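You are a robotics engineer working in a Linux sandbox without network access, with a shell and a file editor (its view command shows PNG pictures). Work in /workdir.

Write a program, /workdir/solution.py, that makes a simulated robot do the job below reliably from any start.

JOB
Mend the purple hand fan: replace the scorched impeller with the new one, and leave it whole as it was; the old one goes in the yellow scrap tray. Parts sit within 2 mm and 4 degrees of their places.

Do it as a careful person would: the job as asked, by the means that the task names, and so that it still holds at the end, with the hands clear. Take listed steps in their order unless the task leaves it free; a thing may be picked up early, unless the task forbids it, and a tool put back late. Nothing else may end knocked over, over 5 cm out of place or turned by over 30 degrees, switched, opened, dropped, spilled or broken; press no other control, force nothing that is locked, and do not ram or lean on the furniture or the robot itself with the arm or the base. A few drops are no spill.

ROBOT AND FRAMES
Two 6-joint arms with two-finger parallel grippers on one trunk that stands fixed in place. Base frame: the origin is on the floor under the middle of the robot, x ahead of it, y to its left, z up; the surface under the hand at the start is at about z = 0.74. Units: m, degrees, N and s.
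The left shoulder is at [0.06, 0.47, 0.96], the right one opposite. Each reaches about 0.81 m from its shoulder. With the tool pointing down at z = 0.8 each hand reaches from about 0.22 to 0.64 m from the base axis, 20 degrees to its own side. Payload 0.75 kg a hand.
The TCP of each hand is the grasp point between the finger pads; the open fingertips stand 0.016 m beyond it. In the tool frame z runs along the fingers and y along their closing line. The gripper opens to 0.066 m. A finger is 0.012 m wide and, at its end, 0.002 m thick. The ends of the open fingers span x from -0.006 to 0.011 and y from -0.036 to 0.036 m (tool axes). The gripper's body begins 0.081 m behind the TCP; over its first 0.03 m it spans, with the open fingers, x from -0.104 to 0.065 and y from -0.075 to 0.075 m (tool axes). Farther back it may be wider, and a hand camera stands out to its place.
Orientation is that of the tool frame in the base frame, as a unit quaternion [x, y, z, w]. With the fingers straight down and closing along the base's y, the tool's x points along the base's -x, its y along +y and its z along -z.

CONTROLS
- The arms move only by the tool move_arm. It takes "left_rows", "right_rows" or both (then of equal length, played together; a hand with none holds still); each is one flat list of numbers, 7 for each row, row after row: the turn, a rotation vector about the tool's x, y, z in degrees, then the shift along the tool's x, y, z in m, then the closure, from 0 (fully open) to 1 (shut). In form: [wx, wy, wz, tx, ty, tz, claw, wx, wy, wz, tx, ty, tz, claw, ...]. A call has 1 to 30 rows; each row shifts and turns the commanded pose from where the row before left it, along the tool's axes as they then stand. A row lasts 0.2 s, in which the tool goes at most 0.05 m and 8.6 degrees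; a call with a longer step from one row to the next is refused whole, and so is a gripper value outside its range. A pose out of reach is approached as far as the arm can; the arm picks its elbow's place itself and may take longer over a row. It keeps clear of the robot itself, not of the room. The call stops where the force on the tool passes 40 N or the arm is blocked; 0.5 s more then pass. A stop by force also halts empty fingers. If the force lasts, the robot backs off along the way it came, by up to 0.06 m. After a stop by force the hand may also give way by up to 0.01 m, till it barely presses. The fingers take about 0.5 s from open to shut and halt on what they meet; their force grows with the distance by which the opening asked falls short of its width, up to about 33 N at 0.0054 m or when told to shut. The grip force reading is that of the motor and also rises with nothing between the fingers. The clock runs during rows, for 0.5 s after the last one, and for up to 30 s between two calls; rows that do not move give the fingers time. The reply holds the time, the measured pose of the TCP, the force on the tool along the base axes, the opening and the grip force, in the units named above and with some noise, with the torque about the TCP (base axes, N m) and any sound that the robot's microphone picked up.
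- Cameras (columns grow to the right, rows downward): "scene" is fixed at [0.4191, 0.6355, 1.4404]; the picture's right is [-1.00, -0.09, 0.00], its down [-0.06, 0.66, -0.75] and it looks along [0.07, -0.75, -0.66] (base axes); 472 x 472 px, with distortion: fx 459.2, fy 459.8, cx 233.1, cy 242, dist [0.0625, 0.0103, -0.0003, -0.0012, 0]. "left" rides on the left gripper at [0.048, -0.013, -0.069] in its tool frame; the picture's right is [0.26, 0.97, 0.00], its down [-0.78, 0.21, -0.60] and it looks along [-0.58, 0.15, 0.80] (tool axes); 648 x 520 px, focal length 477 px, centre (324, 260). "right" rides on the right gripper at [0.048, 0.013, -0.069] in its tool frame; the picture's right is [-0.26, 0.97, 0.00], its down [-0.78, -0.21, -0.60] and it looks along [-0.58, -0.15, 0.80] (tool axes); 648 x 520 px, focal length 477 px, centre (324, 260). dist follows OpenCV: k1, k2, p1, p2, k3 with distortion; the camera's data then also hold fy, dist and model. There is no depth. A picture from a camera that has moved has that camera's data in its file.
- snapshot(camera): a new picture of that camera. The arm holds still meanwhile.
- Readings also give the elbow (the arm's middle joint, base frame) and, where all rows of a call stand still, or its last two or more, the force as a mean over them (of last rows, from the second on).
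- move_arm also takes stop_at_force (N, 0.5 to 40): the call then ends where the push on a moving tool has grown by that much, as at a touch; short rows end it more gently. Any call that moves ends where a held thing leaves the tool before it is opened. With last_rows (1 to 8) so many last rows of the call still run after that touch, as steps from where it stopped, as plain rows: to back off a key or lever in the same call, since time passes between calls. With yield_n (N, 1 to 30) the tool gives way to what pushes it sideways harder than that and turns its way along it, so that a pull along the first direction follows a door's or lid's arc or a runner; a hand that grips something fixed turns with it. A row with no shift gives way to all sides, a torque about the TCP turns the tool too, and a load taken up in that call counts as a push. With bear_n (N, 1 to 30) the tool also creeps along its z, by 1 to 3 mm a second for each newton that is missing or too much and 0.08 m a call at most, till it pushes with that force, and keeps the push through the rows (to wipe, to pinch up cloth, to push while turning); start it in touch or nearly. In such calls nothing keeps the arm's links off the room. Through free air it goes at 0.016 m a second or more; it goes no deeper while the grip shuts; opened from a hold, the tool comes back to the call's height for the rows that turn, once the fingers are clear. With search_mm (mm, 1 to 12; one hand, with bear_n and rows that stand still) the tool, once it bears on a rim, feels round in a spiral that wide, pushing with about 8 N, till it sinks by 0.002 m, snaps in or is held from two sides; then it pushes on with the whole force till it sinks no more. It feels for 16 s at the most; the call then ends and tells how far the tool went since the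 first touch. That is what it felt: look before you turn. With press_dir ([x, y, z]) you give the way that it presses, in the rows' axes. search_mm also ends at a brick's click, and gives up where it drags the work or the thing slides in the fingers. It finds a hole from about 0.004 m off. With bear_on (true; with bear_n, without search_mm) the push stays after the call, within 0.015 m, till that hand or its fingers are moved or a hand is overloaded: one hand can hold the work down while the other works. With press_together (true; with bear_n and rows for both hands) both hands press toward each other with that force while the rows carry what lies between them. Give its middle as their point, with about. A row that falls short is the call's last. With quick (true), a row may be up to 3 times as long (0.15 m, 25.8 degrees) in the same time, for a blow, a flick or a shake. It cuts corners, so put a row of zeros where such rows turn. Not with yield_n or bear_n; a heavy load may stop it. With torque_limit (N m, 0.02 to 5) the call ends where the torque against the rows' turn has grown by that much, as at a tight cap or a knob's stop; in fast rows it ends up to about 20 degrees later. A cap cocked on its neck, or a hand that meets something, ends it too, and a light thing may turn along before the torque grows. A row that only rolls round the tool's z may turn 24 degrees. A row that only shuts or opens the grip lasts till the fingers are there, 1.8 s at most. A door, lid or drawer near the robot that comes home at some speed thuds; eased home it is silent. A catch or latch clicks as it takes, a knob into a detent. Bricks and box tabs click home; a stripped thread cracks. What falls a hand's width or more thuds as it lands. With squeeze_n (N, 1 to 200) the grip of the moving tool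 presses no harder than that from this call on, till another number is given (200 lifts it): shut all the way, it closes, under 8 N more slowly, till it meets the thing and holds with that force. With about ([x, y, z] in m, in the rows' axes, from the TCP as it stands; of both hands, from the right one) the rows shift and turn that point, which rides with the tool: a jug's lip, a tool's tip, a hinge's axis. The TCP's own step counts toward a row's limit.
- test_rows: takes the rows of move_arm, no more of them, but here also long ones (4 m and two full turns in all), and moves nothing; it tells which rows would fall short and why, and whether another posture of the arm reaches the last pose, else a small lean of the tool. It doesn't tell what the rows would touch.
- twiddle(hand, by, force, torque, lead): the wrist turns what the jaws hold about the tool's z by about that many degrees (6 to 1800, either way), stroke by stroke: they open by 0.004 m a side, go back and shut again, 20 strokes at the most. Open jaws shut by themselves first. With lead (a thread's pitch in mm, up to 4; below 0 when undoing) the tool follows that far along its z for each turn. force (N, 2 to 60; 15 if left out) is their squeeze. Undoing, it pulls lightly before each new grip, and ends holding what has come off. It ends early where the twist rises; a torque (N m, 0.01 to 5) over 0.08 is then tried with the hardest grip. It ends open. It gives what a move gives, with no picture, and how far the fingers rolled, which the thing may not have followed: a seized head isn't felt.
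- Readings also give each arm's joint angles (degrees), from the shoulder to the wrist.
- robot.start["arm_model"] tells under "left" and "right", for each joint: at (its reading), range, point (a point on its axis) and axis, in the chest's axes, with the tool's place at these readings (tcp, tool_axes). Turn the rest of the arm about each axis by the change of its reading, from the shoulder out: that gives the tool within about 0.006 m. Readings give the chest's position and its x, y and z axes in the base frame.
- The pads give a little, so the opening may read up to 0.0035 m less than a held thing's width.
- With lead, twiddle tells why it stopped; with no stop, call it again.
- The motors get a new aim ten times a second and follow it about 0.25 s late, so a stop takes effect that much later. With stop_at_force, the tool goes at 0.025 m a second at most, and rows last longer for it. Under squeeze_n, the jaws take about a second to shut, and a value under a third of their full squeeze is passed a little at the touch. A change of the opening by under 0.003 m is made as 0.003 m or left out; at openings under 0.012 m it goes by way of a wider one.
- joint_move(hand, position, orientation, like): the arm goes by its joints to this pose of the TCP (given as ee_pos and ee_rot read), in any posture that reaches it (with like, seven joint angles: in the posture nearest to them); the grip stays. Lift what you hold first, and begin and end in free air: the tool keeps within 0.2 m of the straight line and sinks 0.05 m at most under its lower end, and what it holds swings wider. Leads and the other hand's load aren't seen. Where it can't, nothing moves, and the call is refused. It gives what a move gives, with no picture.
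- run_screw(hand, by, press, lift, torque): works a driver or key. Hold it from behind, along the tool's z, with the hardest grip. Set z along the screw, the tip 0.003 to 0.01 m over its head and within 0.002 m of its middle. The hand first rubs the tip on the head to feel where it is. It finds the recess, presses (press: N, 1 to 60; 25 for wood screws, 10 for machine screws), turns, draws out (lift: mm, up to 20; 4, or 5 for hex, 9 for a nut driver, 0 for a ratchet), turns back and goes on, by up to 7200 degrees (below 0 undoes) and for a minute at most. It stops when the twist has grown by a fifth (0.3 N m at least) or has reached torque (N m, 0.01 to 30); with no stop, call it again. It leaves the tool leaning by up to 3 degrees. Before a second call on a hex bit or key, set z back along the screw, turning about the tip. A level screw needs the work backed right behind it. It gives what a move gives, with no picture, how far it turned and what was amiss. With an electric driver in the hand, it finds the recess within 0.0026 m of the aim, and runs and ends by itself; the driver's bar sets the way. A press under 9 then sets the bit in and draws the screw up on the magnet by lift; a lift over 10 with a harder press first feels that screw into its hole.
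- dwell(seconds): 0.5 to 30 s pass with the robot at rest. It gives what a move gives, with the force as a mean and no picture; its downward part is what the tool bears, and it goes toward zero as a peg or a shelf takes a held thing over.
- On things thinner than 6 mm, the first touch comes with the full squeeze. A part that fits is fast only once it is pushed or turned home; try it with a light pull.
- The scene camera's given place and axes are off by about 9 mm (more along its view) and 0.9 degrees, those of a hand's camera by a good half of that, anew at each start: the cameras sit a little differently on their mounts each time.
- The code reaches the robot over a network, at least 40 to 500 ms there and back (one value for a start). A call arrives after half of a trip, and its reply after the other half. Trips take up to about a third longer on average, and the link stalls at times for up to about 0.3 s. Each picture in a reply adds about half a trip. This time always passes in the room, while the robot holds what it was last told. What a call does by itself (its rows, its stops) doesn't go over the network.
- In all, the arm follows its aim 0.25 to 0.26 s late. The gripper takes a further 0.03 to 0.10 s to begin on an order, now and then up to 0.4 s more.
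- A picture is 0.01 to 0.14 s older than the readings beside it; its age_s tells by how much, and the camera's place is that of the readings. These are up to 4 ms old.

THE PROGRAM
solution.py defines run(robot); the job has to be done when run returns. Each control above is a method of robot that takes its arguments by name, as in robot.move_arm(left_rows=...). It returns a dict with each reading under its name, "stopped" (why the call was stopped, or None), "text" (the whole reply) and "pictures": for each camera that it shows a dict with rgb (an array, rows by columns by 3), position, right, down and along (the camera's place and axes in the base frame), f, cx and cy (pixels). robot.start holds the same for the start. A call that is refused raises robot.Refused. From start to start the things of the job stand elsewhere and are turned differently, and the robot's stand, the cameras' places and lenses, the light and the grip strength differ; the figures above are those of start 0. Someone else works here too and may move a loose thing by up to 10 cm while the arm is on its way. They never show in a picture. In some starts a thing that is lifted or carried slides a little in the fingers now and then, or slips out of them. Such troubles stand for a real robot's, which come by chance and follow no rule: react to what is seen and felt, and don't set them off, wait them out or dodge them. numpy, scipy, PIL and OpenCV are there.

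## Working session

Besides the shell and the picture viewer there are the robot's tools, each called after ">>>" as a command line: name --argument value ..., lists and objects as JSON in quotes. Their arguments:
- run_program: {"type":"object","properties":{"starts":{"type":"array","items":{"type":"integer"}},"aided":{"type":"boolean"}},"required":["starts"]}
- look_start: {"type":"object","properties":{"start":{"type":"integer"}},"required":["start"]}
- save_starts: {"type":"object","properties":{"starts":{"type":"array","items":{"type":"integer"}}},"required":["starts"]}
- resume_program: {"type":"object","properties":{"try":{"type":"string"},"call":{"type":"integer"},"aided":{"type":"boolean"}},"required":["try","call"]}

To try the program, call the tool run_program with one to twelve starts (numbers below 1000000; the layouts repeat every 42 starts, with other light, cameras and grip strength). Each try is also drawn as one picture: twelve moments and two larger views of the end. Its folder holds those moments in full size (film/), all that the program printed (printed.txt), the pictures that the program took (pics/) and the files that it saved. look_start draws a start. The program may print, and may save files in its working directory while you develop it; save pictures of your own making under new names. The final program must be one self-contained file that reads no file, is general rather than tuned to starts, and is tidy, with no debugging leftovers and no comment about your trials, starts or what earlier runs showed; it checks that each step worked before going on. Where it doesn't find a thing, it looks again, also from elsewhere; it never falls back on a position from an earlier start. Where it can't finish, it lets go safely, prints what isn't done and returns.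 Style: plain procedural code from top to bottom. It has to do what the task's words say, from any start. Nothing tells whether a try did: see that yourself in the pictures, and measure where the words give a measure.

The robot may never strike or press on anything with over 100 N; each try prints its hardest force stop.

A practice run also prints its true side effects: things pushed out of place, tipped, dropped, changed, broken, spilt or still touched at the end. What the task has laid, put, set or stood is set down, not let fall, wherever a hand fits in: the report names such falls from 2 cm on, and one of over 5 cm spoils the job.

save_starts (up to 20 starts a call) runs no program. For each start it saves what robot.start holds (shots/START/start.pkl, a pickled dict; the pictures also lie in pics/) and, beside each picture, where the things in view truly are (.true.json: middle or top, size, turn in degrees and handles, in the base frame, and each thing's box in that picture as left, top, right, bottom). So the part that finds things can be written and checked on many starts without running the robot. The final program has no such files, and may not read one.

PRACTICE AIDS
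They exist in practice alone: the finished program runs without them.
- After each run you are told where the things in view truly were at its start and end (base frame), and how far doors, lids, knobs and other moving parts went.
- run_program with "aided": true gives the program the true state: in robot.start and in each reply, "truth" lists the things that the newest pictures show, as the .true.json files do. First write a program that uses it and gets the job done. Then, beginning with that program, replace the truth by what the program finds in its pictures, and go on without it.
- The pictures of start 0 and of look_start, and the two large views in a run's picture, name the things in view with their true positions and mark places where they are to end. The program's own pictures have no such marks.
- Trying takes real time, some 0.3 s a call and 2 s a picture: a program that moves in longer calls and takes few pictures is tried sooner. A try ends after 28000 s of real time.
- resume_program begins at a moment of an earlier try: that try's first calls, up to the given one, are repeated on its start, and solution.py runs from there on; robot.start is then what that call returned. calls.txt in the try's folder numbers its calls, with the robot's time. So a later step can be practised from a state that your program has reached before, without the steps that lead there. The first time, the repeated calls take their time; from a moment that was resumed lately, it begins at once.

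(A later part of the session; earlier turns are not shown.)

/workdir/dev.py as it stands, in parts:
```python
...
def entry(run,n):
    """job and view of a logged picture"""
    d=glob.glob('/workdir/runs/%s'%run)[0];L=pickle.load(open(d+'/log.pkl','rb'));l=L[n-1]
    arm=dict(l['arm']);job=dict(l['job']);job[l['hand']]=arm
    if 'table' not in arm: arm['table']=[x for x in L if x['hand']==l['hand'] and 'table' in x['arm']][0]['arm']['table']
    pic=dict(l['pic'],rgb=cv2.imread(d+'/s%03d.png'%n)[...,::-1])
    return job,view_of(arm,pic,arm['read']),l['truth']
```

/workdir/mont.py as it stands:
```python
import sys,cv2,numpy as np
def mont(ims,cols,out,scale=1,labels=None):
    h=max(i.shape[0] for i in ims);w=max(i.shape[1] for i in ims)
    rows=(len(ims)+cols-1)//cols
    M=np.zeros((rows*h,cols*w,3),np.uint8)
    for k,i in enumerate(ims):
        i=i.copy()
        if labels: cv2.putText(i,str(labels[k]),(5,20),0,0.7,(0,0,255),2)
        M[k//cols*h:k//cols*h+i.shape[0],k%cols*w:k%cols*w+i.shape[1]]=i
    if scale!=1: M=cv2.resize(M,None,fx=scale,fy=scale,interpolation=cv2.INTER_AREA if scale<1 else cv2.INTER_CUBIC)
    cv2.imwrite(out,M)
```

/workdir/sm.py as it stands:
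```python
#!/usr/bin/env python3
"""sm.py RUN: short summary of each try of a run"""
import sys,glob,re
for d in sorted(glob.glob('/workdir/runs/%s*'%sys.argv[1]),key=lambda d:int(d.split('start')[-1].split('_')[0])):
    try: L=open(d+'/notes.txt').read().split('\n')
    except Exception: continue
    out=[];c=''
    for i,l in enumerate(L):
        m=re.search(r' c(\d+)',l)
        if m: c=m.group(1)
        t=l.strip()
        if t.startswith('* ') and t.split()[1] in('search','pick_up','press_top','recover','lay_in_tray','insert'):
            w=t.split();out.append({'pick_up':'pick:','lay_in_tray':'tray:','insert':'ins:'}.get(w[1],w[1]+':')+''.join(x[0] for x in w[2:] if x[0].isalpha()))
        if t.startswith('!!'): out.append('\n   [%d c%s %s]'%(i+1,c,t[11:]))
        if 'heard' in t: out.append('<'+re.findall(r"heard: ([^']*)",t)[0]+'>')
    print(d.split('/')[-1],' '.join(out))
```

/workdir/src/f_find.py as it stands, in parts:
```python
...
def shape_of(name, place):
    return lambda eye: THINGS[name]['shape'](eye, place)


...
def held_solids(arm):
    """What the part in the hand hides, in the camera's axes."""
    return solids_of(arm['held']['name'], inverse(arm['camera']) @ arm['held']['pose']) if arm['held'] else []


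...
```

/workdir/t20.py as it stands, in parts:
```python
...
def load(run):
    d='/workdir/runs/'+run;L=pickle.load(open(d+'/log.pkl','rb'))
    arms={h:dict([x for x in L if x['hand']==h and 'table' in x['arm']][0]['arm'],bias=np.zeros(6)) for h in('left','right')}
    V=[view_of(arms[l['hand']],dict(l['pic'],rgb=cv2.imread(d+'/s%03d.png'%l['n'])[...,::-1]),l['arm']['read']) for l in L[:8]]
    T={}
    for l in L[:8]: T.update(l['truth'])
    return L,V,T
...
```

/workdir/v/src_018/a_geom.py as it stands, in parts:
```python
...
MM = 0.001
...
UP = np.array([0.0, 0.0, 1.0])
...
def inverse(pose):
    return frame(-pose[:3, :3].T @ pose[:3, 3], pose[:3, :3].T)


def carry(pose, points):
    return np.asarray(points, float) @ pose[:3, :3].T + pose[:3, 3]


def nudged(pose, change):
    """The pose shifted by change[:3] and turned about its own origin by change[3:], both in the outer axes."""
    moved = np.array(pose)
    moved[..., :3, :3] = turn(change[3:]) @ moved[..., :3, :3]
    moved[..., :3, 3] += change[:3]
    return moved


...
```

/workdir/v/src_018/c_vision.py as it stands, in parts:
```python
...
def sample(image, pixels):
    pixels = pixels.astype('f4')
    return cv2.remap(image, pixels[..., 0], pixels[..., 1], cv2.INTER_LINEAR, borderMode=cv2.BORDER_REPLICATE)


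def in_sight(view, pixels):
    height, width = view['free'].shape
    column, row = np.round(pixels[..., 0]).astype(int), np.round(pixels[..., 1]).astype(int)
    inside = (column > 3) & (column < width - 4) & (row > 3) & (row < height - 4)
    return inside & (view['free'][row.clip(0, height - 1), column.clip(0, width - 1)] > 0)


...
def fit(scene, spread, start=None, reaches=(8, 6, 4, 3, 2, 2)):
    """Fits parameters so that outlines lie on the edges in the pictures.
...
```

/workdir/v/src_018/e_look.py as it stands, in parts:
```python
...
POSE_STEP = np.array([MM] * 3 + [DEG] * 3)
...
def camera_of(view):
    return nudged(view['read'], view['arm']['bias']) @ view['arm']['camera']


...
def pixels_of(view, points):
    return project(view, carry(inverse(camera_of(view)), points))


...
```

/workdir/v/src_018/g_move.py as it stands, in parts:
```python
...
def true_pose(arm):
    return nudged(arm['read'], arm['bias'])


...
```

>>> run_program --starts '[21,10,14,28,29,30,44,45,47,49,50,53]' --aided true

```text
start 21: the program ran to its end; ended at 351 s after 245 calls; force stops 0; side effects: none; picture: runs/020_start21/film.png
truly, at the start (base frame, m): air duct middle [0.405, 0.145, 0.792], turned -90.0 degrees; new impeller middle [0.321, 0.021, 0.747], turned 105.0 degrees; rear cup middle [0.405, 0.145, 0.796], turned -90.0 degrees; scorched impeller middle [0.405, 0.145, 0.791], turned -90.0 degrees; yellow scrap tray top [0.52, -0.005, 0.744], turned -90.0 degrees; rejected hand fan middle [0.405, 0.088, 0.768], turned -90.0 degrees; yellow scrap tray middle [0.52, -0.005, 0.752], turned -90.0 degrees; hand fan leaflet middle [0.698, 0.094, 0.873], turned -92.0 degrees; guide pillar middle [0.51, -0.327, 0.766], turned -90.0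 degrees; guide pillar middle [0.51, -0.372, 0.766], turned -90.0 degrees
truly, at the end (base frame, m): air duct middle [0.406, 0.145, 0.792], turned -91.0 degrees; new impeller middle [0.406, 0.145, 0.791], turned 65.0 degrees; rear cup middle [0.406, 0.145, 0.796], turned -90.0 degrees; scorched impeller middle [0.539, -0.009, 0.76], turned -100.0 degrees; yellow scrap tray top [0.52, -0.005, 0.744], turned -90.0 degrees; guide pillar middle [0.51, -0.372, 0.766], turned -90.0 degrees; guide pillar middle [0.51, -0.327, 0.766], turned -90.0 degrees; guide pillar middle [0.51, -0.417, 0.766], turned -90.0 degrees; pillar block middle [0.51, -0.395, 0.748], turned -90.0 degrees; guide pillar middle [0.51, -0.462, 0.766], turned -90.0 degrees; rejected hand fan middle [0.406, 0.088, 0.768], turned -90.0 degrees; core insert middle [0.595, -0.38, 0.756], turned -90.0 degrees; core insert middle [0.595, -0.455, 0.756], turned -90.0 degrees
Trouble: the old impeller slipped out of the fingers
The fan is mended and the scorched impeller lies in the tray.

start 10: the program ran to its end; ended at 475 s after 348 calls; force stops 0; side effects: none; picture: runs/020_start10/film.png
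truly, at the start (base frame, m): air duct middle [0.455, 0.045, 0.792], turned -90.0 degrees; new impeller middle [0.35, -0.3, 0.747], turned 94.0 degrees; rear cup middle [0.455, 0.045, 0.796], turned -90.0 degrees; scorched impeller middle [0.455, 0.045, 0.791], turned -90.0 degrees; yellow scrap tray top [0.57, -0.105, 0.744], turned -90.0 degrees; rejected hand fan middle [0.455, -0.012, 0.768], turned -90.0 degrees; yellow scrap tray middle [0.57, -0.105, 0.752], turned -90.0 degrees; guide pillar middle [0.56, -0.427, 0.766], turned -90.0 degrees; guide pillar middle [0.56, -0.472, 0.766], turned -90.0 degrees; pillar block middle [0.56, -0.495, 0.748], turned -90.0 degrees; guide pillar middle [0.56, -0.517, 0.766], turned -90.0 degrees
truly, at the end (base frame, m): air duct middle [0.455, 0.044, 0.792], turned -90.0 degrees; new impeller middle [0.455, 0.045, 0.791], turned 116.0 degrees; rear cup middle [0.455, 0.045, 0.796], turned -90.0 degrees; scorched impeller middle [0.576, -0.108, 0.751], turned 125.0 degrees; yellow scrap tray top [0.569, -0.106, 0.744], turned -90.0 degrees; guide pillar middle [0.56, -0.427, 0.766], turned -90.0 degrees; guide pillar middle [0.56, -0.472, 0.766], turned -90.0 degrees; guide pillar middle [0.56, -0.517, 0.766], turned -90.0 degrees; pillar block middle [0.56, -0.495, 0.748], turned -90.0 degrees; guide pillar middle [0.56, -0.562, 0.766], turned -90.0 degrees
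Trouble: the old impeller slipped out of the fingers
Trouble: the old impeller does not sit well in the fingers
The fan is mended and the scorched impeller lies in the tray.

start 14: the program ran to its end; ended at 362 s after 250 calls; force stops 0; side effects: none; picture: runs/020_start14/film.png
truly, at the start (base frame, m): air duct middle [0.455, 0.145, 0.792], turned -90.0 degrees; new impeller middle [0.36, 0.113, 0.747], turned 10.0 degrees; rear cup middle [0.455, 0.145, 0.796], turned -90.0 degrees; scorched impeller middle [0.455, 0.145, 0.791], turned -90.0 degrees; yellow scrap tray top [0.57, -0.005, 0.744], turned -90.0 degrees; rejected hand fan middle [0.455, 0.088, 0.768], turned -90.0 degrees; yellow scrap tray middle [0.57, -0.005, 0.752], turned -90.0 degrees; guide pillar middle [0.56, -0.327, 0.766], turned -90.0 degrees; hand fan leaflet middle [0.772, 0.049, 0.873], turned -97.0 degrees
truly, at the end (base frame, m): air duct middle [0.456, 0.145, 0.792], turned -91.0 degrees; new impeller middle [0.456, 0.145, 0.791], turned 13.0 degrees; rear cup middle [0.456, 0.145, 0.796], turned -91.0 degrees; scorched impeller middle [0.582, -0.011, 0.751], turned -88.0 degrees; yellow scrap tray top [0.567, -0.005, 0.744], turned -90.0 degrees; guide pillar middle [0.56, -0.372, 0.766], turned -90.0 degrees; guide pillar middle [0.56, -0.327, 0.766], turned -90.0 degrees; guide pillar middle [0.56, -0.417, 0.766], turned -90.0 degrees; pillar block middle [0.56, -0.395, 0.748], turned -90.0 degrees; guide pillar middle [0.56, -0.462, 0.766], turned -90.0 degrees; rejected hand fan middle [0.455, 0.088, 0.768], turned -90.0 degrees; core insert middle [0.645, -0.38, 0.756], turned -90.0 degrees
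The fan is mended and the scorched impeller lies in the tray.

start 28: the program ran to its end; ended at 418 s after 297 calls; force stops 0; side effects: none; picture: runs/020_start28/film.png
truly, at the start (base frame, m): air duct middle [0.405, 0.145, 0.792], turned -90.0 degrees; new impeller middle [0.288, 0.002, 0.747], turned -89.0 degrees; rear cup middle [0.405, 0.145, 0.796], turned -90.0 degrees; yellow scrap tray top [0.52, -0.005, 0.744], turned -90.0 degrees; rejected hand fan middle [0.405, 0.088, 0.768], turned -90.0 degrees; yellow scrap tray middle [0.52, -0.005, 0.752], turned -90.0 degrees; hand fan leaflet middle [0.733, 0.011, 0.873], turned -105.0 degrees
truly, at the end (base frame, m): air duct middle [0.405, 0.145, 0.792], turned -92.0 degrees; new impeller middle [0.406, 0.145, 0.791], turned -91.0 degrees; rear cup middle [0.406, 0.145, 0.796], turned -91.0 degrees; scorched impeller middle [0.523, -0.004, 0.751], turned -62.0 degrees; yellow scrap tray top [0.52, -0.005, 0.744], turned -90.0 degrees; guide pillar middle [0.51, -0.373, 0.766], turned -90.0 degrees; guide pillar middle [0.51, -0.328, 0.766], turned -90.0 degrees; guide pillar middle [0.51, -0.418, 0.766], turned -90.0 degrees; pillar block middle [0.51, -0.395, 0.748], turned -90.0 degrees; guide pillar middle [0.51, -0.463, 0.766], turned -90.0 degrees; rejected hand fan middle [0.405, 0.088, 0.768], turned -91.0 degrees; core insert middle [0.595, -0.38, 0.756], turned -90.0 degrees; core insert middle [0.595, -0.455, 0.756], turned -90.0 degrees
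Trouble: the duct slipped out of the fingers
The fan is mended and the scorched impeller lies in the tray.

start 29: the program ran to its end; ended at 393 s after 281 calls; force stops 0; side effects: none; picture: runs/020_start29/film.png
truly, at the start (base frame, m): air duct middle [0.405, -0.005, 0.792], turned -90.0 degrees; new impeller middle [0.307, 0.071, 0.747], turned 137.0 degrees; rear cup middle [0.405, -0.005, 0.796], turned -90.0 degrees; scorched impeller middle [0.405, -0.005, 0.791], turned -90.0 degrees; yellow scrap tray top [0.52, -0.155, 0.744], turned -90.0 degrees; rejected hand fan middle [0.405, -0.062, 0.768], turned -90.0 degrees; yellow scrap tray middle [0.52, -0.155, 0.752], turned -90.0 degrees; hand fan leaflet middle [0.702, -0.066, 0.873], turned -96.0 degrees
truly, at the end (base frame, m): air duct middle [0.405, -0.006, 0.792], turned -90.0 degrees; new impeller middle [0.405, -0.006, 0.791], turned 167.0 degrees; rear cup middle [0.405, -0.006, 0.796], turned -90.0 degrees; scorched impeller middle [0.528, -0.16, 0.751], turned -164.0 degrees; yellow scrap tray top [0.52, -0.155, 0.744], turned -90.0 degrees; guide pillar middle [0.51, -0.478, 0.766], turned -90.0 degrees; guide pillar middle [0.51, -0.523, 0.766], turned -90.0 degrees; pillar block middle [0.51, -0.545, 0.748], turned -90.0 degrees; guide pillar middle [0.51, -0.568, 0.766], turned -90.0 degrees; rejected hand fan middle [0.405, -0.063, 0.768], turned -90.0 degrees; yellow scrap tray middle [0.52, -0.155, 0.752], turned -90.0 degrees; core insert middle [0.595, -0.53, 0.756], turned -90.0 degrees
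The fan is mended and the scorched impeller lies in the tray.

start 30: the program ran to its end; ended at 379 s after 240 calls; force stops 0; side effects: none; picture: runs/020_start30/film.png
truly, at the start (base frame, m): air duct middle [0.405, 0.095, 0.792], turned -90.0 degrees; new impeller middle [0.541, 0.113, 0.747], turned -101.0 degrees; rear cup middle [0.405, 0.095, 0.796], turned -90.0 degrees; scorched impeller middle [0.405, 0.095, 0.791], turned -90.0 degrees; yellow scrap tray top [0.52, -0.055, 0.744], turned -90.0 degrees; rejected hand fan middle [0.405, 0.038, 0.768], turned -90.0 degrees; yellow scrap tray middle [0.52, -0.055, 0.752], turned -90.0 degrees
truly, at the end (base frame, m): air duct middle [0.405, 0.095, 0.792], turned -89.0 degrees; new impeller middle [0.405, 0.095, 0.791], turned -90.0 degrees; rear cup middle [0.405, 0.095, 0.796], turned -90.0 degrees; scorched impeller middle [0.522, -0.042, 0.751], turned -93.0 degrees; yellow scrap tray top [0.518, -0.05, 0.744], turned -90.0 degrees; guide pillar middle [0.51, -0.378, 0.766], turned -90.0 degrees; guide pillar middle [0.51, -0.423, 0.766], turned -90.0 degrees; guide pillar middle [0.51, -0.468, 0.766], turned -90.0 degrees; pillar block middle [0.51, -0.445, 0.748], turned -90.0 degrees; guide pillar middle [0.51, -0.513, 0.766], turned -90.0 degrees; core insert middle [0.595, -0.43, 0.756], turned -90.0 degrees; rejected hand fan middle [0.405, 0.038, 0.768], turned -90.0 degrees; core insert middle [0.595, -0.505, 0.756], turned -90.0 degrees
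The fan is mended and the scorched impeller lies in the tray.

start 44: the program ran to its end; ended at 401 s after 286 calls; force stops 0; side effects: none; picture: runs/020_start44/film.png
truly, at the start (base frame, m): air duct middle [0.405, 0.095, 0.792], turned -90.0 degrees; new impeller middle [0.25, 0.003, 0.747], turned -24.0 degrees; rear cup middle [0.405, 0.095, 0.796], turned -90.0 degrees; scorched impeller middle [0.405, 0.095, 0.791], turned -90.0 degrees; yellow scrap tray top [0.52, -0.055, 0.744], turned -90.0 degrees; rejected hand fan middle [0.405, 0.038, 0.768], turned -90.0 degrees; yellow scrap tray middle [0.52, -0.055, 0.752], turned -90.0 degrees; guide pillar middle [0.51, -0.378, 0.766], turned -90.0 degrees
truly, at the end (base frame, m): air duct middle [0.405, 0.094, 0.792], turned -92.0 degrees; new impeller middle [0.405, 0.094, 0.791], turned 64.0 degrees; rear cup middle [0.405, 0.094, 0.796], turned -90.0 degrees; scorched impeller middle [0.535, -0.062, 0.751], turned -93.0 degrees; yellow scrap tray top [0.521, -0.054, 0.744], turned -89.0 degrees; guide pillar middle [0.51, -0.378, 0.766], turned -90.0 degrees; guide pillar middle [0.51, -0.423, 0.766], turned -90.0 degrees; guide pillar middle [0.51, -0.468, 0.766], turned -90.0 degrees; pillar block middle [0.51, -0.445, 0.748], turned -90.0 degrees; guide pillar middle [0.51, -0.513, 0.766], turned -90.0 degrees; core insert middle [0.595, -0.43, 0.756], turned -90.0 degrees; rejected hand fan middle [0.405, 0.037, 0.768], turned -90.0 degrees; core insert middle [0.595, -0.505, 0.756], turned -90.0 degrees
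Trouble: the duct slipped out of the fingers
The fan is mended and the scorched impeller lies in the tray.

start 45: the program ran to its end; ended at 481 s after 375 calls; force stops 0; side effects: none; picture: runs/020_start45/film.png
truly, at the start (base frame, m): air duct middle [0.405, 0.145, 0.792], turned -90.0 degrees; new impeller middle [0.352, -0.093, 0.747], turned 118.0 degrees; rear cup middle [0.405, 0.145, 0.796], turned -90.0 degrees; scorched impeller middle [0.405, 0.145, 0.791], turned -90.0 degrees; yellow scrap tray top [0.52, -0.005, 0.744], turned -90.0 degrees; rejected hand fan middle [0.405, 0.088, 0.768], turned -90.0 degrees; yellow scrap tray middle [0.52, -0.005, 0.752], turned -90.0 degrees; guide pillar middle [0.51, -0.327, 0.766], turned -90.0 degrees; guide pillar middle [0.51, -0.372, 0.766], turned -90.0 degrees; pillar block middle [0.51, -0.395, 0.748], turned -90.0 degrees
truly, at the end (base frame, m): air duct middle [0.405, 0.145, 0.792], turned -90.0 degrees; new impeller middle [0.406, 0.145, 0.791], turned 116.0 degrees; rear cup middle [0.253, 0.155, 0.753], turned -112.0 degrees; scorched impeller middle [0.537, -0.006, 0.751], turned -76.0 degrees; yellow scrap tray top [0.519, -0.004, 0.744], turned -90.0 degrees; guide pillar middle [0.51, -0.372, 0.766], turned -90.0 degrees; guide pillar middle [0.51, -0.327, 0.766], turned -90.0 degrees; guide pillar middle [0.51, -0.417, 0.766], turned -90.0 degrees; guide pillar middle [0.51, -0.462, 0.766], turned -90.0 degrees; pillar block middle [0.51, -0.395, 0.748], turned -90.0 degrees; rejected hand fan middle [0.406, 0.088, 0.768], turned -90.0 degrees; core insert middle [0.595, -0.38, 0.756], turned -90.0 degrees; core insert middle [0.595, -0.455, 0.756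], turned -90.0 degrees
Trouble: the cup slipped out of the fingers
Trouble: the cup is not found
Trouble: the cup is not found
Trouble: the cup is not found
Trouble: the cup is not found
Trouble: the cup is not found
Not done: put back the rear cup

start 47: the program ran to its end; ended at 733 s after 404 calls; force stops 0; side effects: none; picture: runs/020_start47/film.png
truly, at the start (base frame, m): air duct middle [0.405, 0.095, 0.792], turned -90.0 degrees; new impeller middle [0.299, 0.001, 0.747], turned 123.0 degrees; rear cup middle [0.405, 0.095, 0.796], turned -90.0 degrees; scorched impeller middle [0.405, 0.095, 0.791], turned -90.0 degrees; yellow scrap tray top [0.52, -0.055, 0.744], turned -90.0 degrees; rejected hand fan middle [0.405, 0.038, 0.768], turned -90.0 degrees; yellow scrap tray middle [0.52, -0.055, 0.752], turned -90.0 degrees; guide pillar middle [0.51, -0.378, 0.766], turned -90.0 degrees; guide pillar middle [0.51, -0.423, 0.766], turned -90.0 degrees
truly, at the end (base frame, m): air duct middle [0.405, 0.095, 0.792], turned -91.0 degrees; new impeller middle [0.405, 0.095, 0.791], turned 115.0 degrees; rear cup middle [0.276, 0.209, 0.754], turned -95.0 degrees; scorched impeller middle [0.536, -0.059, 0.751], turned -95.0 degrees; yellow scrap tray top [0.521, -0.052, 0.744], turned -89.0 degrees; guide pillar middle [0.51, -0.378, 0.766], turned -90.0 degrees; guide pillar middle [0.51, -0.423, 0.766], turned -90.0 degrees; guide pillar middle [0.51, -0.468, 0.766], turned -90.0 degrees; pillar block middle [0.51, -0.445, 0.748], turned -90.0 degrees; guide pillar middle [0.51, -0.513, 0.766], turned -90.0 degrees; core insert middle [0.595, -0.43, 0.756], turned -90.0 degrees; rejected hand fan middle [0.405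, 0.038, 0.768], turned -90.0 degrees; core insert middle [0.595, -0.505, 0.756], turned -90.0 degrees
Trouble: the duct slipped out of the fingers
Trouble: the cup is not found
Trouble: the cup is not found
Trouble: the cup is not found
Trouble: the cup is not found
Trouble: the cup is not found
Trouble: the cup is not found
Not done: put back the rear cup

start 49: the program ran to its end; ended at 462 s after 266 calls; force stops 0; side effects: none; picture: runs/020_start49/film.png
truly, at the start (base frame, m): air duct middle [0.455, 0.145, 0.792], turned -90.0 degrees; new impeller middle [0.495, 0.252, 0.747], turned 121.0 degrees; rear cup middle [0.455, 0.145, 0.796], turned -90.0 degrees; scorched impeller middle [0.455, 0.145, 0.791], turned -90.0 degrees; yellow scrap tray top [0.57, -0.005, 0.744], turned -90.0 degrees; rejected hand fan middle [0.455, 0.088, 0.768], turned -90.0 degrees; yellow scrap tray middle [0.57, -0.005, 0.752], turned -90.0 degrees; guide pillar middle [0.56, -0.328, 0.766], turned -90.0 degrees; guide pillar middle [0.56, -0.373, 0.766], turned -90.0 degrees; pillar block middle [0.56, -0.395, 0.748], turned -90.0 degrees
truly, at the end (base frame, m): air duct middle [0.455, 0.144, 0.792], turned -90.0 degrees; new impeller middle [0.455, 0.144, 0.791], turned 115.0 degrees; rear cup middle [0.455, 0.144, 0.796], turned -90.0 degrees; scorched impeller middle [0.58, -0.007, 0.751], turned -92.0 degrees; yellow scrap tray top [0.567, -0.001, 0.744], turned -90.0 degrees; guide pillar middle [0.56, -0.373, 0.766], turned -90.0 degrees; guide pillar middle [0.56, -0.328, 0.766], turned -90.0 degrees; guide pillar middle [0.56, -0.418, 0.766], turned -90.0 degrees; guide pillar middle [0.56, -0.463, 0.766], turned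 -90.0 degrees; pillar block middle [0.56, -0.395, 0.748], turned -90.0 degrees; rejected hand fan middle [0.455, 0.087, 0.768], turned -90.0 degrees; core insert middle [0.645, -0.38, 0.756], turned -90.0 degrees
Trouble: the old impeller slipped out of the fingers
The fan is mended and the scorched impeller lies in the tray.

start 50: the program ran to its end; ended at 438 s after 268 calls; force stops 0; side effects: none; picture: runs/020_start50/film.png
truly, at the start (base frame, m): air duct middle [0.355, 0.095, 0.792], turned -90.0 degrees; new impeller middle [0.465, 0.181, 0.747], turned -47.0 degrees; rear cup middle [0.355, 0.095, 0.796], turned -90.0 degrees; scorched impeller middle [0.355, 0.095, 0.791], turned -90.0 degrees; yellow scrap tray top [0.47, -0.055, 0.744], turned -90.0 degrees; rejected hand fan middle [0.355, 0.038, 0.768], turned -90.0 degrees; yellow scrap tray middle [0.47, -0.055, 0.752], turned -90.0 degrees
truly, at the end (base frame, m): air duct middle [0.354, 0.095, 0.792], turned -90.0 degrees; new impeller middle [0.354, 0.095, 0.791], turned -38.0 degrees; rear cup middle [0.354, 0.095, 0.796], turned -90.0 degrees; scorched impeller middle [0.482, -0.058, 0.751], turned -81.0 degrees; yellow scrap tray top [0.467, -0.053, 0.744], turned -90.0 degrees; guide pillar middle [0.46, -0.377, 0.766], turned -90.0 degrees; guide pillar middle [0.46, -0.422, 0.766], turned -90.0 degrees; guide pillar middle [0.46, -0.467, 0.766], turned -90.0 degrees; pillar block middle [0.46, -0.445, 0.748], turned -90.0 degrees; guide pillar middle [0.46, -0.512, 0.766], turned -90.0 degrees; core insert middle [0.545, -0.43, 0.756], turned -90.0 degrees; core insert middle [0.545, -0.505, 0.756], turned -90.0 degrees; rejected hand fan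 middle [0.355, 0.038, 0.768], turned -90.0 degrees; yellow scrap tray middle [0.467, -0.053, 0.752], turned -90.0 degrees
Trouble: the duct slipped out of the fingers
The fan is mended and the scorched impeller lies in the tray.

start 53: the program ran to its end; ended at 386 s after 261 calls; force stops 0; side effects: none; picture: runs/020_start53/film.png
truly, at the start (base frame, m): air duct middle [0.405, 0.145, 0.792], turned -90.0 degrees; new impeller middle [0.237, 0.1, 0.747], turned 102.0 degrees; rear cup middle [0.405, 0.145, 0.796], turned -90.0 degrees; scorched impeller middle [0.405, 0.145, 0.791], turned -90.0 degrees; yellow scrap tray top [0.52, -0.005, 0.744], turned -90.0 degrees; rejected hand fan middle [0.405, 0.088, 0.768], turned -90.0 degrees; yellow scrap tray middle [0.52, -0.005, 0.752], turned -90.0 degrees; hand fan leaflet middle [0.687, 0.075, 0.873], turned -90.0 degrees; guide pillar middle [0.51, -0.327, 0.766], turned -90.0 degrees; guide pillar middle [0.51, -0.372, 0.766], turned -90.0 degrees
truly, at the end (base frame, m): air duct middle [0.406, 0.145, 0.792], turned -91.0 degrees; new impeller middle [0.406, 0.145, 0.791], turned 167.0 degrees; rear cup middle [0.406, 0.145, 0.796], turned -90.0 degrees; scorched impeller middle [0.535, -0.005, 0.751], turned -76.0 degrees; yellow scrap tray top [0.519, -0.005, 0.744], turned -90.0 degrees; guide pillar middle [0.51, -0.372, 0.766], turned -90.0 degrees; guide pillar middle [0.51, -0.327, 0.766], turned -90.0 degrees; guide pillar middle [0.51, -0.417, 0.766], turned -90.0 degrees; pillar block middle [0.51, -0.395, 0.748], turned -90.0 degrees; guide pillar middle [0.51, -0.462, 0.766], turned -90.0 degrees; rejected hand fan middle [0.406, 0.088, 0.768],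 turned -90.0 degrees; core insert middle [0.595, -0.38, 0.756], turned -90.0 degrees; core insert middle [0.595, -0.455, 0.756], turned -90.0 degrees
Trouble: the duct slipped out of the fingers
The fan is mended and the scorched impeller lies in the tray.
```

```bash
cd /workdir && ./sm.py 020 | cut -c1-260; grep -h -A1 "lay_in_tray" -A4 runs/020_*/notes.txt | grep match_thing | cut -c1-120
```

```text
020_start10 <pop> <pop> pick:oir tray:r 
   [227 c148 INJECTED old impeller [ 492.1 -131.    69.1] y-47.8 t5.3] 
   [231 c151 the old impeller slipped out of the fingers] recover:oi pick:oir 
   [266 c171 the old impeller does not sit well in the fingers] recover:oi tray:r pick:nir pick:nil ins:ni <snap> pick:dl ins:d pick:cl ins:c <snap>
020_start14 <pop> <pop> tray:l pick:nil ins:ni <snap> pick:dl ins:d pick:cl ins:c <snap>
020_start21 <pop> <pop> tray:l 
   [178 c119 INJECTED old impeller [542.7  -7.2  51.9] y14.0 t14.3] 
   [182 c122 the old impeller slipped out of the fingers] recover:oi pick:nil ins:ni <snap> pick:dl ins:d pick:cl ins:c <snap>
020_start28 <pop> 
   [112 c73 INJECTED duct [405.3 144.   64.8] y-0.2 t0.1] 
   [116 c76 the duct slipped out of the fingers] recover:d <pop> tray:l pick:nil ins:ni <snap> pick:dl ins:d pick:cl ins:c <snap>
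020_start29 <pop> <pop> pick:oir tray:r pick:nil ins:ni <snap> pick:dl ins:d pick:cl ins:c <snap>
020_start30 <pop> <pop> tray:l pick:nil ins:ni <snap> pick:dl ins:d pick:cl ins:c <snap>
020_start44 <pop> 
   [122 c81 INJECTED duct [302.1  85.7  64. ] y-13.3 t0.4] 
   [126 c84 the duct slipped out of the fingers] recover:d <pop> tray:l pick:nil ins:ni <snap> pick:dl ins:d pick:cl ins:c <snap>
020_start45 <pop> <pop> tray:l pick:nil ins:ni <snap> pick:dl ins:d pick:cl ins:c 
   [342 c220 INJECTED cup [385.8 141.2  80.2] y-2.2 t0.5] 
   [346 c223 the cup slipped out of the fingers] recover:c search:c 
   [398 c255 the cup is not found] recover:c search:c 
   [446 c284 the cup is not found] recover:c search:c 
   [494 c313 the cup is not found] recover:c search:c 
   [542 c342 the cup is not found] recover:c search:c 
   [590 c371 the cup is not found] recover:c
020_start47 <pop> <pop> tray:l pick:nil ins:ni <snap> pick:dl ins:d 
   [300 c193 INJECTED duct [489.3 121.9  67.8] y5.0 t0.5] 
   [304 c196 the duct slipped out of the fingers] recover:d pick:dl ins:d search:c 
   [398 c255 the cup is not found] recover:c search:c 
   [441 c284 the cup is not found] recover:c search:c 
   [484 c313 the cup is not found] recover:c search:c 
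   [528 c342 the cup is not found] recover:c search:c 
   [571 c371 the cup is not found] recover:c search:c 
   [614 c400 the cup is not found] recover:c
020_start49 <pop> <pop> 
   [166 c110 INJECTED old impeller [427.6  83.7  86.7] y0.9 t11.9] 
   [170 c113 the old impeller slipped out of the fingers] recover:oi pick:oil tray:l pick:nil ins:ni <snap> pick:dl ins:d pick:cl ins:c <snap>
020_start50 <pop> <pop> tray:l pick:nil ins:ni <snap> pick:dl ins:d 
   [288 c188 INJECTED duct [391.7 218.4  46.7] y7.8 t1.8] 
   [292 c191 the duct slipped out of the fingers] recover:d pick:dl ins:d pick:cl ins:c <snap>
020_start53 <pop> 
   [119 c76 INJECTED duct [509.  205.2  46.7] y15.2 t0.2] 
   [123 c79 the duct slipped out of the fingers] recover:d <pop> tray:l pick:nil ins:ni <snap> pick:dl ins:d pick:cl ins:c <snap>
    = match_thing s37 tray [563.2 -88.9  -5.9] y91.6 t0.7 0.00
    = match_thing s23 tray [569.6 -18.2  -2.4] y-89.2 t0.5 1.00
    = match_thing s26 tray [521.7  -3.3  -1.7] y-90.9 t1.2 0.93
    = match_thing s30 tray [ 511.9 -176.9   -4.8] y179.1 t1.3 0.00
    = match_thing s23 tray [522.7 -53.9  -2. ] y88.6 t0.9 0.89
    = match_thing s22 tray [527.4 -59.7  -2.7] y87.5 t1.2 1.00
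    = match_thing s23 tray [523.8  -8.   -1.8] y89.2 t1.1 0.00
    = match_thing s23 tray [522.  -65.1  -3.2] y88.6 t0.8 1.00
    = match_thing s29 tray [578.7  -1.   -2.5] y87.9 t1.1 0.96
    = match_thing s23 tray [476.4 -53.7  -3.4] y89.6 t0.6 0.78
    = match_thing s22 tray [524.7  -2.4  -0.4] y89.7 t0.4 0.00
```

```bash
cd /workdir && sed -n 345,400p runs/020_start47/notes.txt | grep -v '^ *> ' | cut -c1-170; echo; sed -n 340,398p runs/020_start45/notes.txt | grep -v '^ *> '| cut -c1-170
```

```text
    * lower left  
    = lower -0.4
  * let_go left
  # s44 c229 duct(405 95 39 y-1 t0)
  = sight_fan True bias [ 0.2 -0.3 -2.2  0.5  0.5  0.7] body [-0.2 -0.3 -0.4] off [-0.1 -0.3  0.1  0.4 -0.3  0. ] [100  87  84] [14, 26, 66]
  = sits_well True
* put_on  cup
  * fetch  cup
    * locate  cup
      # s45 c232 cup(276 209 0 y-5 t0)
      = match_thing s45 cup [326.2 111.5   1.3] y-16.0 t0.5 0.00
      * search  cup
        # s46 c234
        # s47 c236
        = match_thing s46 tray [507.3 -41.1  -2.1] y0.4 t0.1 0.83
        = match_thing s47 tray [529.1 -58.9  -7. ] y89.9 t1.0 0.94
        # s48 c239
        # s49 c241
        = match_thing s48 tray [525.7 -55.4  -6.7] y90.4 t1.6 0.96
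        = match_thing s49 tray [521.9 -58.9  -1.7] y89.6 t2.6 0.97
        # s50 c244
        # s51 c246
        # s52 c248
        = match_thing s50 tray [525.9 -56.7  -6.8] y89.8 t1.7 0.96
        # s53 c251
        # s54 c253
        # s55 c255
        = match_thing s53 tray [520.4 -56.7  -2.5] y90.6 t3.2 0.95
        = match_thing s53 cup [434.7 -38.   -1.5] y-9.2 t0.3 0.00
      !! Trouble the cup is not found
* recover  cup

    !! Trouble INJECTED cup [385.8 141.2  80.2] y-2.2 t0.5
    !! Trouble the cup slipped out of the fingers
* recover  cup
  # s43 c229 cup(253 155 0 y-22 t180) duct(405 145 39 y0 t0)
  = sight_fan False bias [ 1.6 -3.3 -0.2 -1.7  1.7  2.7] body [-0.6  0.3 -0.3] off [ 0.1  1.5  0.2 -2.6 -0.1  3.9] [85 90 10] [17, 19, 10]
* put_on  cup
  * fetch  cup
    * locate  cup
      # s44 c232
      = match_thing s44 cup [426.7 131.1   0.5] y7.2 t0.2 0.00
      * search  cup
        # s45 c234
        # s46 c236
        = match_thing s45 tray [531.7  -9.9  -5.5] y89.3 t1.3 0.99
        = match_thing s46 tray [527.2  -5.4  -0.8] y89.9 t2.5 0.96
        = match_thing s45 cup [256.4 157.    7.6] y12.3 t0.8 0.49
        = match_thing s46 cup [259.6 161.6  -5.6] y-1.1 t1.0 0.31
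        # s47 c239
        # s48 c241
        = match_thing s47 tray [529.7   4.9  -2. ] y90.9 t0.7 0.97
        = match_thing s48 tray [522.4  -5.    2.4] y91.0 t2.8 0.96
        = match_thing s48 cup [253.8 164.8   1.8] y-2.3 t0.6 0.00
        # s49 c244
        # s50 c246
        # s51 c248
        = match_thing s49 tray [534.5 -12.1 -13.7] y90.8 t1.5 0.93
        = match_thing s49 cup [256.3 152.8   6.3] y-9.4 t0.9 0.48
        = match_thing s51 cup [239.2 205.4  -1.3] y-3.3 t0.3 0.00
        # s52 c251
        # s53 c253
        # s54 c255
        = match_thing s52 tray [530.2   0.7  -2.9] y91.0 t0.3 0.94
        = match_thing s52 cup [412.5 -14.8   1.5] y1.1 t0.3 0.00
      !! Trouble the cup is not found
```

```bash
cd /workdir && ./vw.py 020_start47 45 46 47 50 51 52 -c 3 -s 0.8
```

```text
(no output)
```

View /workdir/v/o.png

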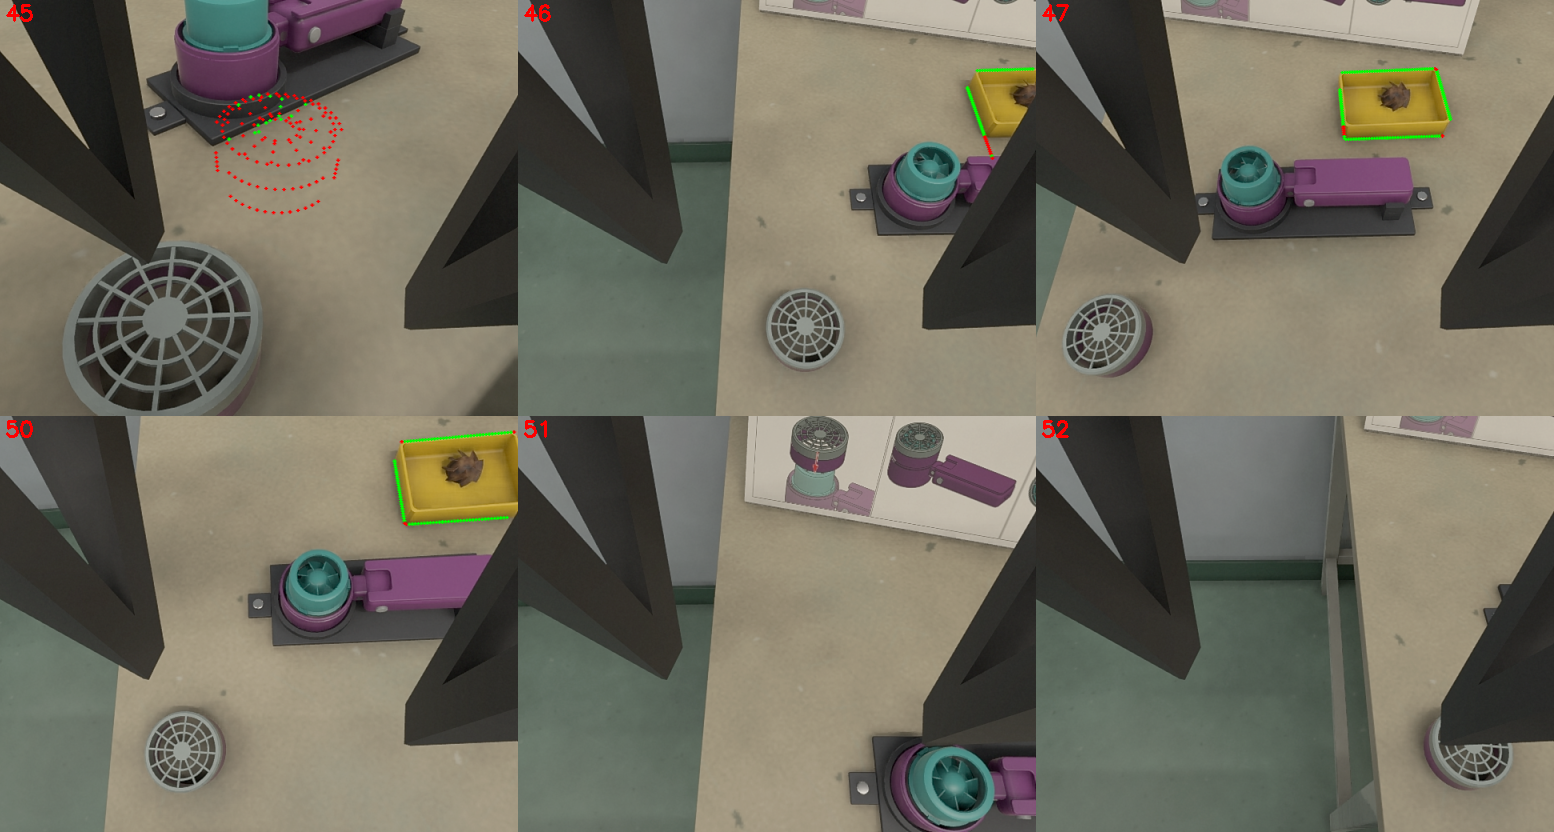

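```bash
cd /workdir && cat > t21.py <<'EOF'
from dev import *
import os
for d in sorted(glob.glob('runs/01[89]_*')+glob.glob('runs/020_*')):
    L=pickle.load(open(d+'/log.pkl','rb'))
    for l in L:
        if 'cup' in l['job']['places'] and l['hand']=='left' and not l['arm']['held']:
            job,v,T=entry(os.path.basename(d),l['n'])
            P=carry(job['places']['cup'],[[3*np.cos(a)*MM,3*np.sin(a)*MM,.0275] for a in range(6)])
            u=pixels_of(v,P)
            if in_sight(v,u).all():
                c=(np.median(sample(v['rgb'],u[None])[0],0)+2)/v['arm']['table']
                print(os.path.basename(d),l['n'],'table',v['arm']['table'],'r/g %.2f b/g %.2f g %.2f'%(c[0]/c[1],c[2]/c[1],c[1]));break
EOF
python t21.py; ./vw.py 020_start45 23 -s .7; cp v/o.png v/a.png; ./vw.py 020_start29 30 -s .7; cp v/o.png v/b.png; ./vw.py 020_start53 22 -s .7; cp v/o.png v/c.png;  ./vw.py 020_start50 23 -s .7; cp v/o.png v/d.png; ./vw.py 020_start10 37 -s .7; cp v/o.png v/e.png; ./vw.py 020_start30 23 -s .7; cp v/o.png v/f.png; python -c "
import cv2
from mont import mont
mont([cv2.imread('v/%s.png'%k) for k in 'abcdef'],3,'v/o.png')"
```

```text
018_start10 21 table [163.21 151.   125.75] r/g 0.88 b/g 1.16 g 0.86
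018_start11 13 table [155.22 140.88 108.54] r/g 0.89 b/g 1.19 g 0.79
018_start12 13 table [125.52 125.15 106.76] r/g 0.86 b/g 1.17 g 0.95
018_start13 13 table [144.04 134.72 108.  ] r/g 0.85 b/g 1.22 g 0.78
018_start15 13 table [141.   126.69  96.04] r/g 0.85 b/g 1.24 g 0.92
018_start19 13 table [157.09 150.25 125.5 ] r/g 0.85 b/g 1.15 g 0.80
018_start24 13 table [144.01 130.81 103.45] r/g 0.87 b/g 1.19 g 0.78
018_start26 13 table [123.17 113.21  87.38] r/g 0.86 b/g 1.22 g 0.74
018_start3 13 table [178.01 163.82 137.68] r/g 0.86 b/g 1.17 g 0.86
018_start6 13 table [145.8  138.63 109.54] r/g 0.87 b/g 1.17 g 0.96
018_start8 13 table [164.8  143.43 107.89] r/g 0.86 b/g 1.22 g 0.78
018_start9 13 table [133.35 124.56 101.62] r/g 0.86 b/g 1.19 g 0.95
019_start0 13 table [139.   136.   115.34] r/g 0.87 b/g 1.16 g 0.85
019_start1 14 table [165.01 152.83 118.94] r/g 0.87 b/g 1.17 g 0.89
019_start14 13 table [141.3  134.34 113.08] r/g 0.87 b/g 1.17 g 0.84
019_start16 13 table [184.52 177.3  148.31] r/g 0.86 b/g 1.18 g 0.90
019_start17 13 table [149.19 137.56 113.5 ] r/g 0.87 b/g 1.19 g 0.89
019_start18 13 table [160.71 153.21 127.53] r/g 0.87 b/g 1.15 g 0.85
019_start2 13 table [181.49 165.61 134.19] r/g 0.87 b/g 1.18 g 0.98
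019_start20 13 table [173.07 160.99 132.07] r/g 0.86 b/g 1.18 g 0.90
019_start22 13 table [153.   148.71 133.74] r/g 0.85 b/g 1.18 g 0.75
019_start23 13 table [139.74 131.41 110.64] r/g 0.86 b/g 1.17 g 0.91
019_start27 13 table [136.21 135.03 113.48] r/g 0.87 b/g 1.18 g 0.88
020_start10 14 table [161.56 150.66 126.89] r/g 0.88 b/g 1.13 g 0.89
020_start14 13 table [141.5  134.66 113.11] r/g 0.87 b/g 1.16 g 0.95
020_start21 13 table [152.52 150.58 128.7 ] r/g 0.87 b/g 1.17 g 0.94
020_start28 13 table [151.08 138.89 112.15] r/g 0.86 b/g 1.19 g 0.74
020_start29 13 table [157.19 163.1  148.34] r/g 0.86 b/g 1.16 g 0.95
020_start30 13 table [200.75 193.74 164.34] r/g 0.87 b/g 1.16 g 0.90
020_start44 13 table [154.66 147.11 119.68] r/g 0.86 b/g 1.19 g 0.85
020_start45 13 table [133.03 116.91  88.57] r/g 0.85 b/g 1.19 g 0.85
020_start47 13 table [116.78 106.25  82.94] r/g 0.86 b/g 1.20 g 0.94
020_start49 13 table [186.91 176.73 150.32] r/g 0.88 b/g 1.15 g 0.99
020_start50 13 table [154.43 142.04 112.22] r/g 0.86 b/g 1.21 g 0.75
020_start53 13 table [123.03 114.78  91.82] r/g 0.86 b/g 1.19 g 1.03
```

View /workdir/v/o.png

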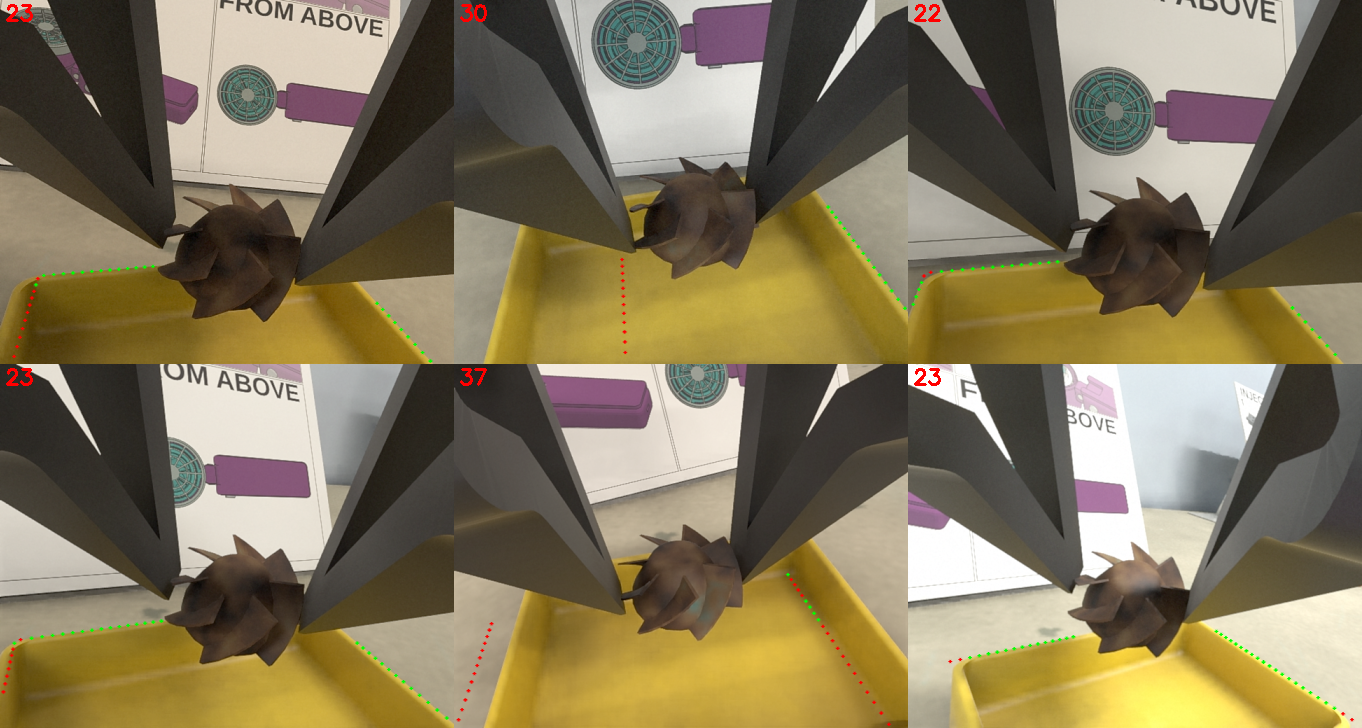

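```bash
cd /workdir && cat > t22.py <<'EOF'
from dev import *
import re,os
np.set_printoptions(precision=1)
for d in sorted(glob.glob('runs/020_*')):
    s=open(d+'/notes.txt').read()
    for m in re.finditer(r'lay_in_tray.*\n(?:.*> .*\n)+ *# s(\d+)',s):
        n=int(m.group(1));job,v,T=entry(os.path.basename(d),n);arm=v['arm']
        L=pickle.load(open(d+'/log.pkl','rb'));TT={}
        for l in L[:n]: TT.update(l['truth'])
        tray=job['places']['tray'];tc=inverse(camera_of(v))
        true=np.array(TT['yellow scrap tray']['centre'][:2])-TT['scorched impeller']['centre'][:2]
        part=carry(true_pose(arm)@arm['held']['pose'],UP*.007)
        out=[]
        for reaches in((60,40,25,12,8,4,3,2),(40,25,12,8,4,3,2)):
            r=fit(lambda x:[(v,shape_of('tray','table'),tc@nudged(tray,x),held_solids(arm))],POSE_STEP*[8,8,2,.5,.5,2],None,reaches)
            out.append('%s sh %.2f n%d'%(((tray[:3,3]+r['x'][:3]-part)[:2]-true)/MM,r['share'][0],r['count'][0]))
        print(os.path.basename(d),n,'before',((tray[:3,3]-part)[:2]-true)/MM,*out)
EOF
python t22.py
```

```text
020_start10 37 before [7.8 0.3] [ 8.3 -0.6] sh 1.00 n28 [ 8.3 -0.6] sh 1.00 n28
020_start14 23 before [15.7  8.7] [ 2.6 -3. ] sh 0.97 n28 [ 2.6 -3. ] sh 0.97 n28
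020_start28 26 before [ 1.  -8.6] [2.2 0.9] sh 0.93 n26 [2.2 0.9] sh 0.93 n26
020_start29 30 before [ 6.5 -5.5] [ 7.7 -0.8] sh 1.00 n26 [ 7.7 -0.8] sh 1.00 n26
020_start30 23 before [ 8.9 -0.6] [1.5 1.1] sh 0.90 n35 [1.5 1.1] sh 0.90 n35
020_start44 22 before [ -5.1 -12.7] [ 7.1 -6.5] sh 1.00 n27 [ 7.1 -6.5] sh 1.00 n27
020_start45 23 before [7.7 0.7] [1.4 1.4] sh 0.93 n26 [1.4 1.4] sh 0.93 n26
020_start47 23 before [ 6.7 -3. ] [ 5.4 -5.9] sh 1.00 n31 [ 5.4 -5.9] sh 1.00 n31
020_start49 29 before [-0.6 -5.5] [ 4.4 -0.7] sh 0.96 n43 [ 4.4 -0.7] sh 0.96 n43
020_start50 23 before [ 4.1 -5.2] [ 1.  -0.4] sh 0.94 n29 [ 1.  -0.4] sh 0.90 n28
020_start53 22 before [5.6 1. ] [0.6 1.5] sh 0.92 n24 [0.6 1.5] sh 0.92 n24
```

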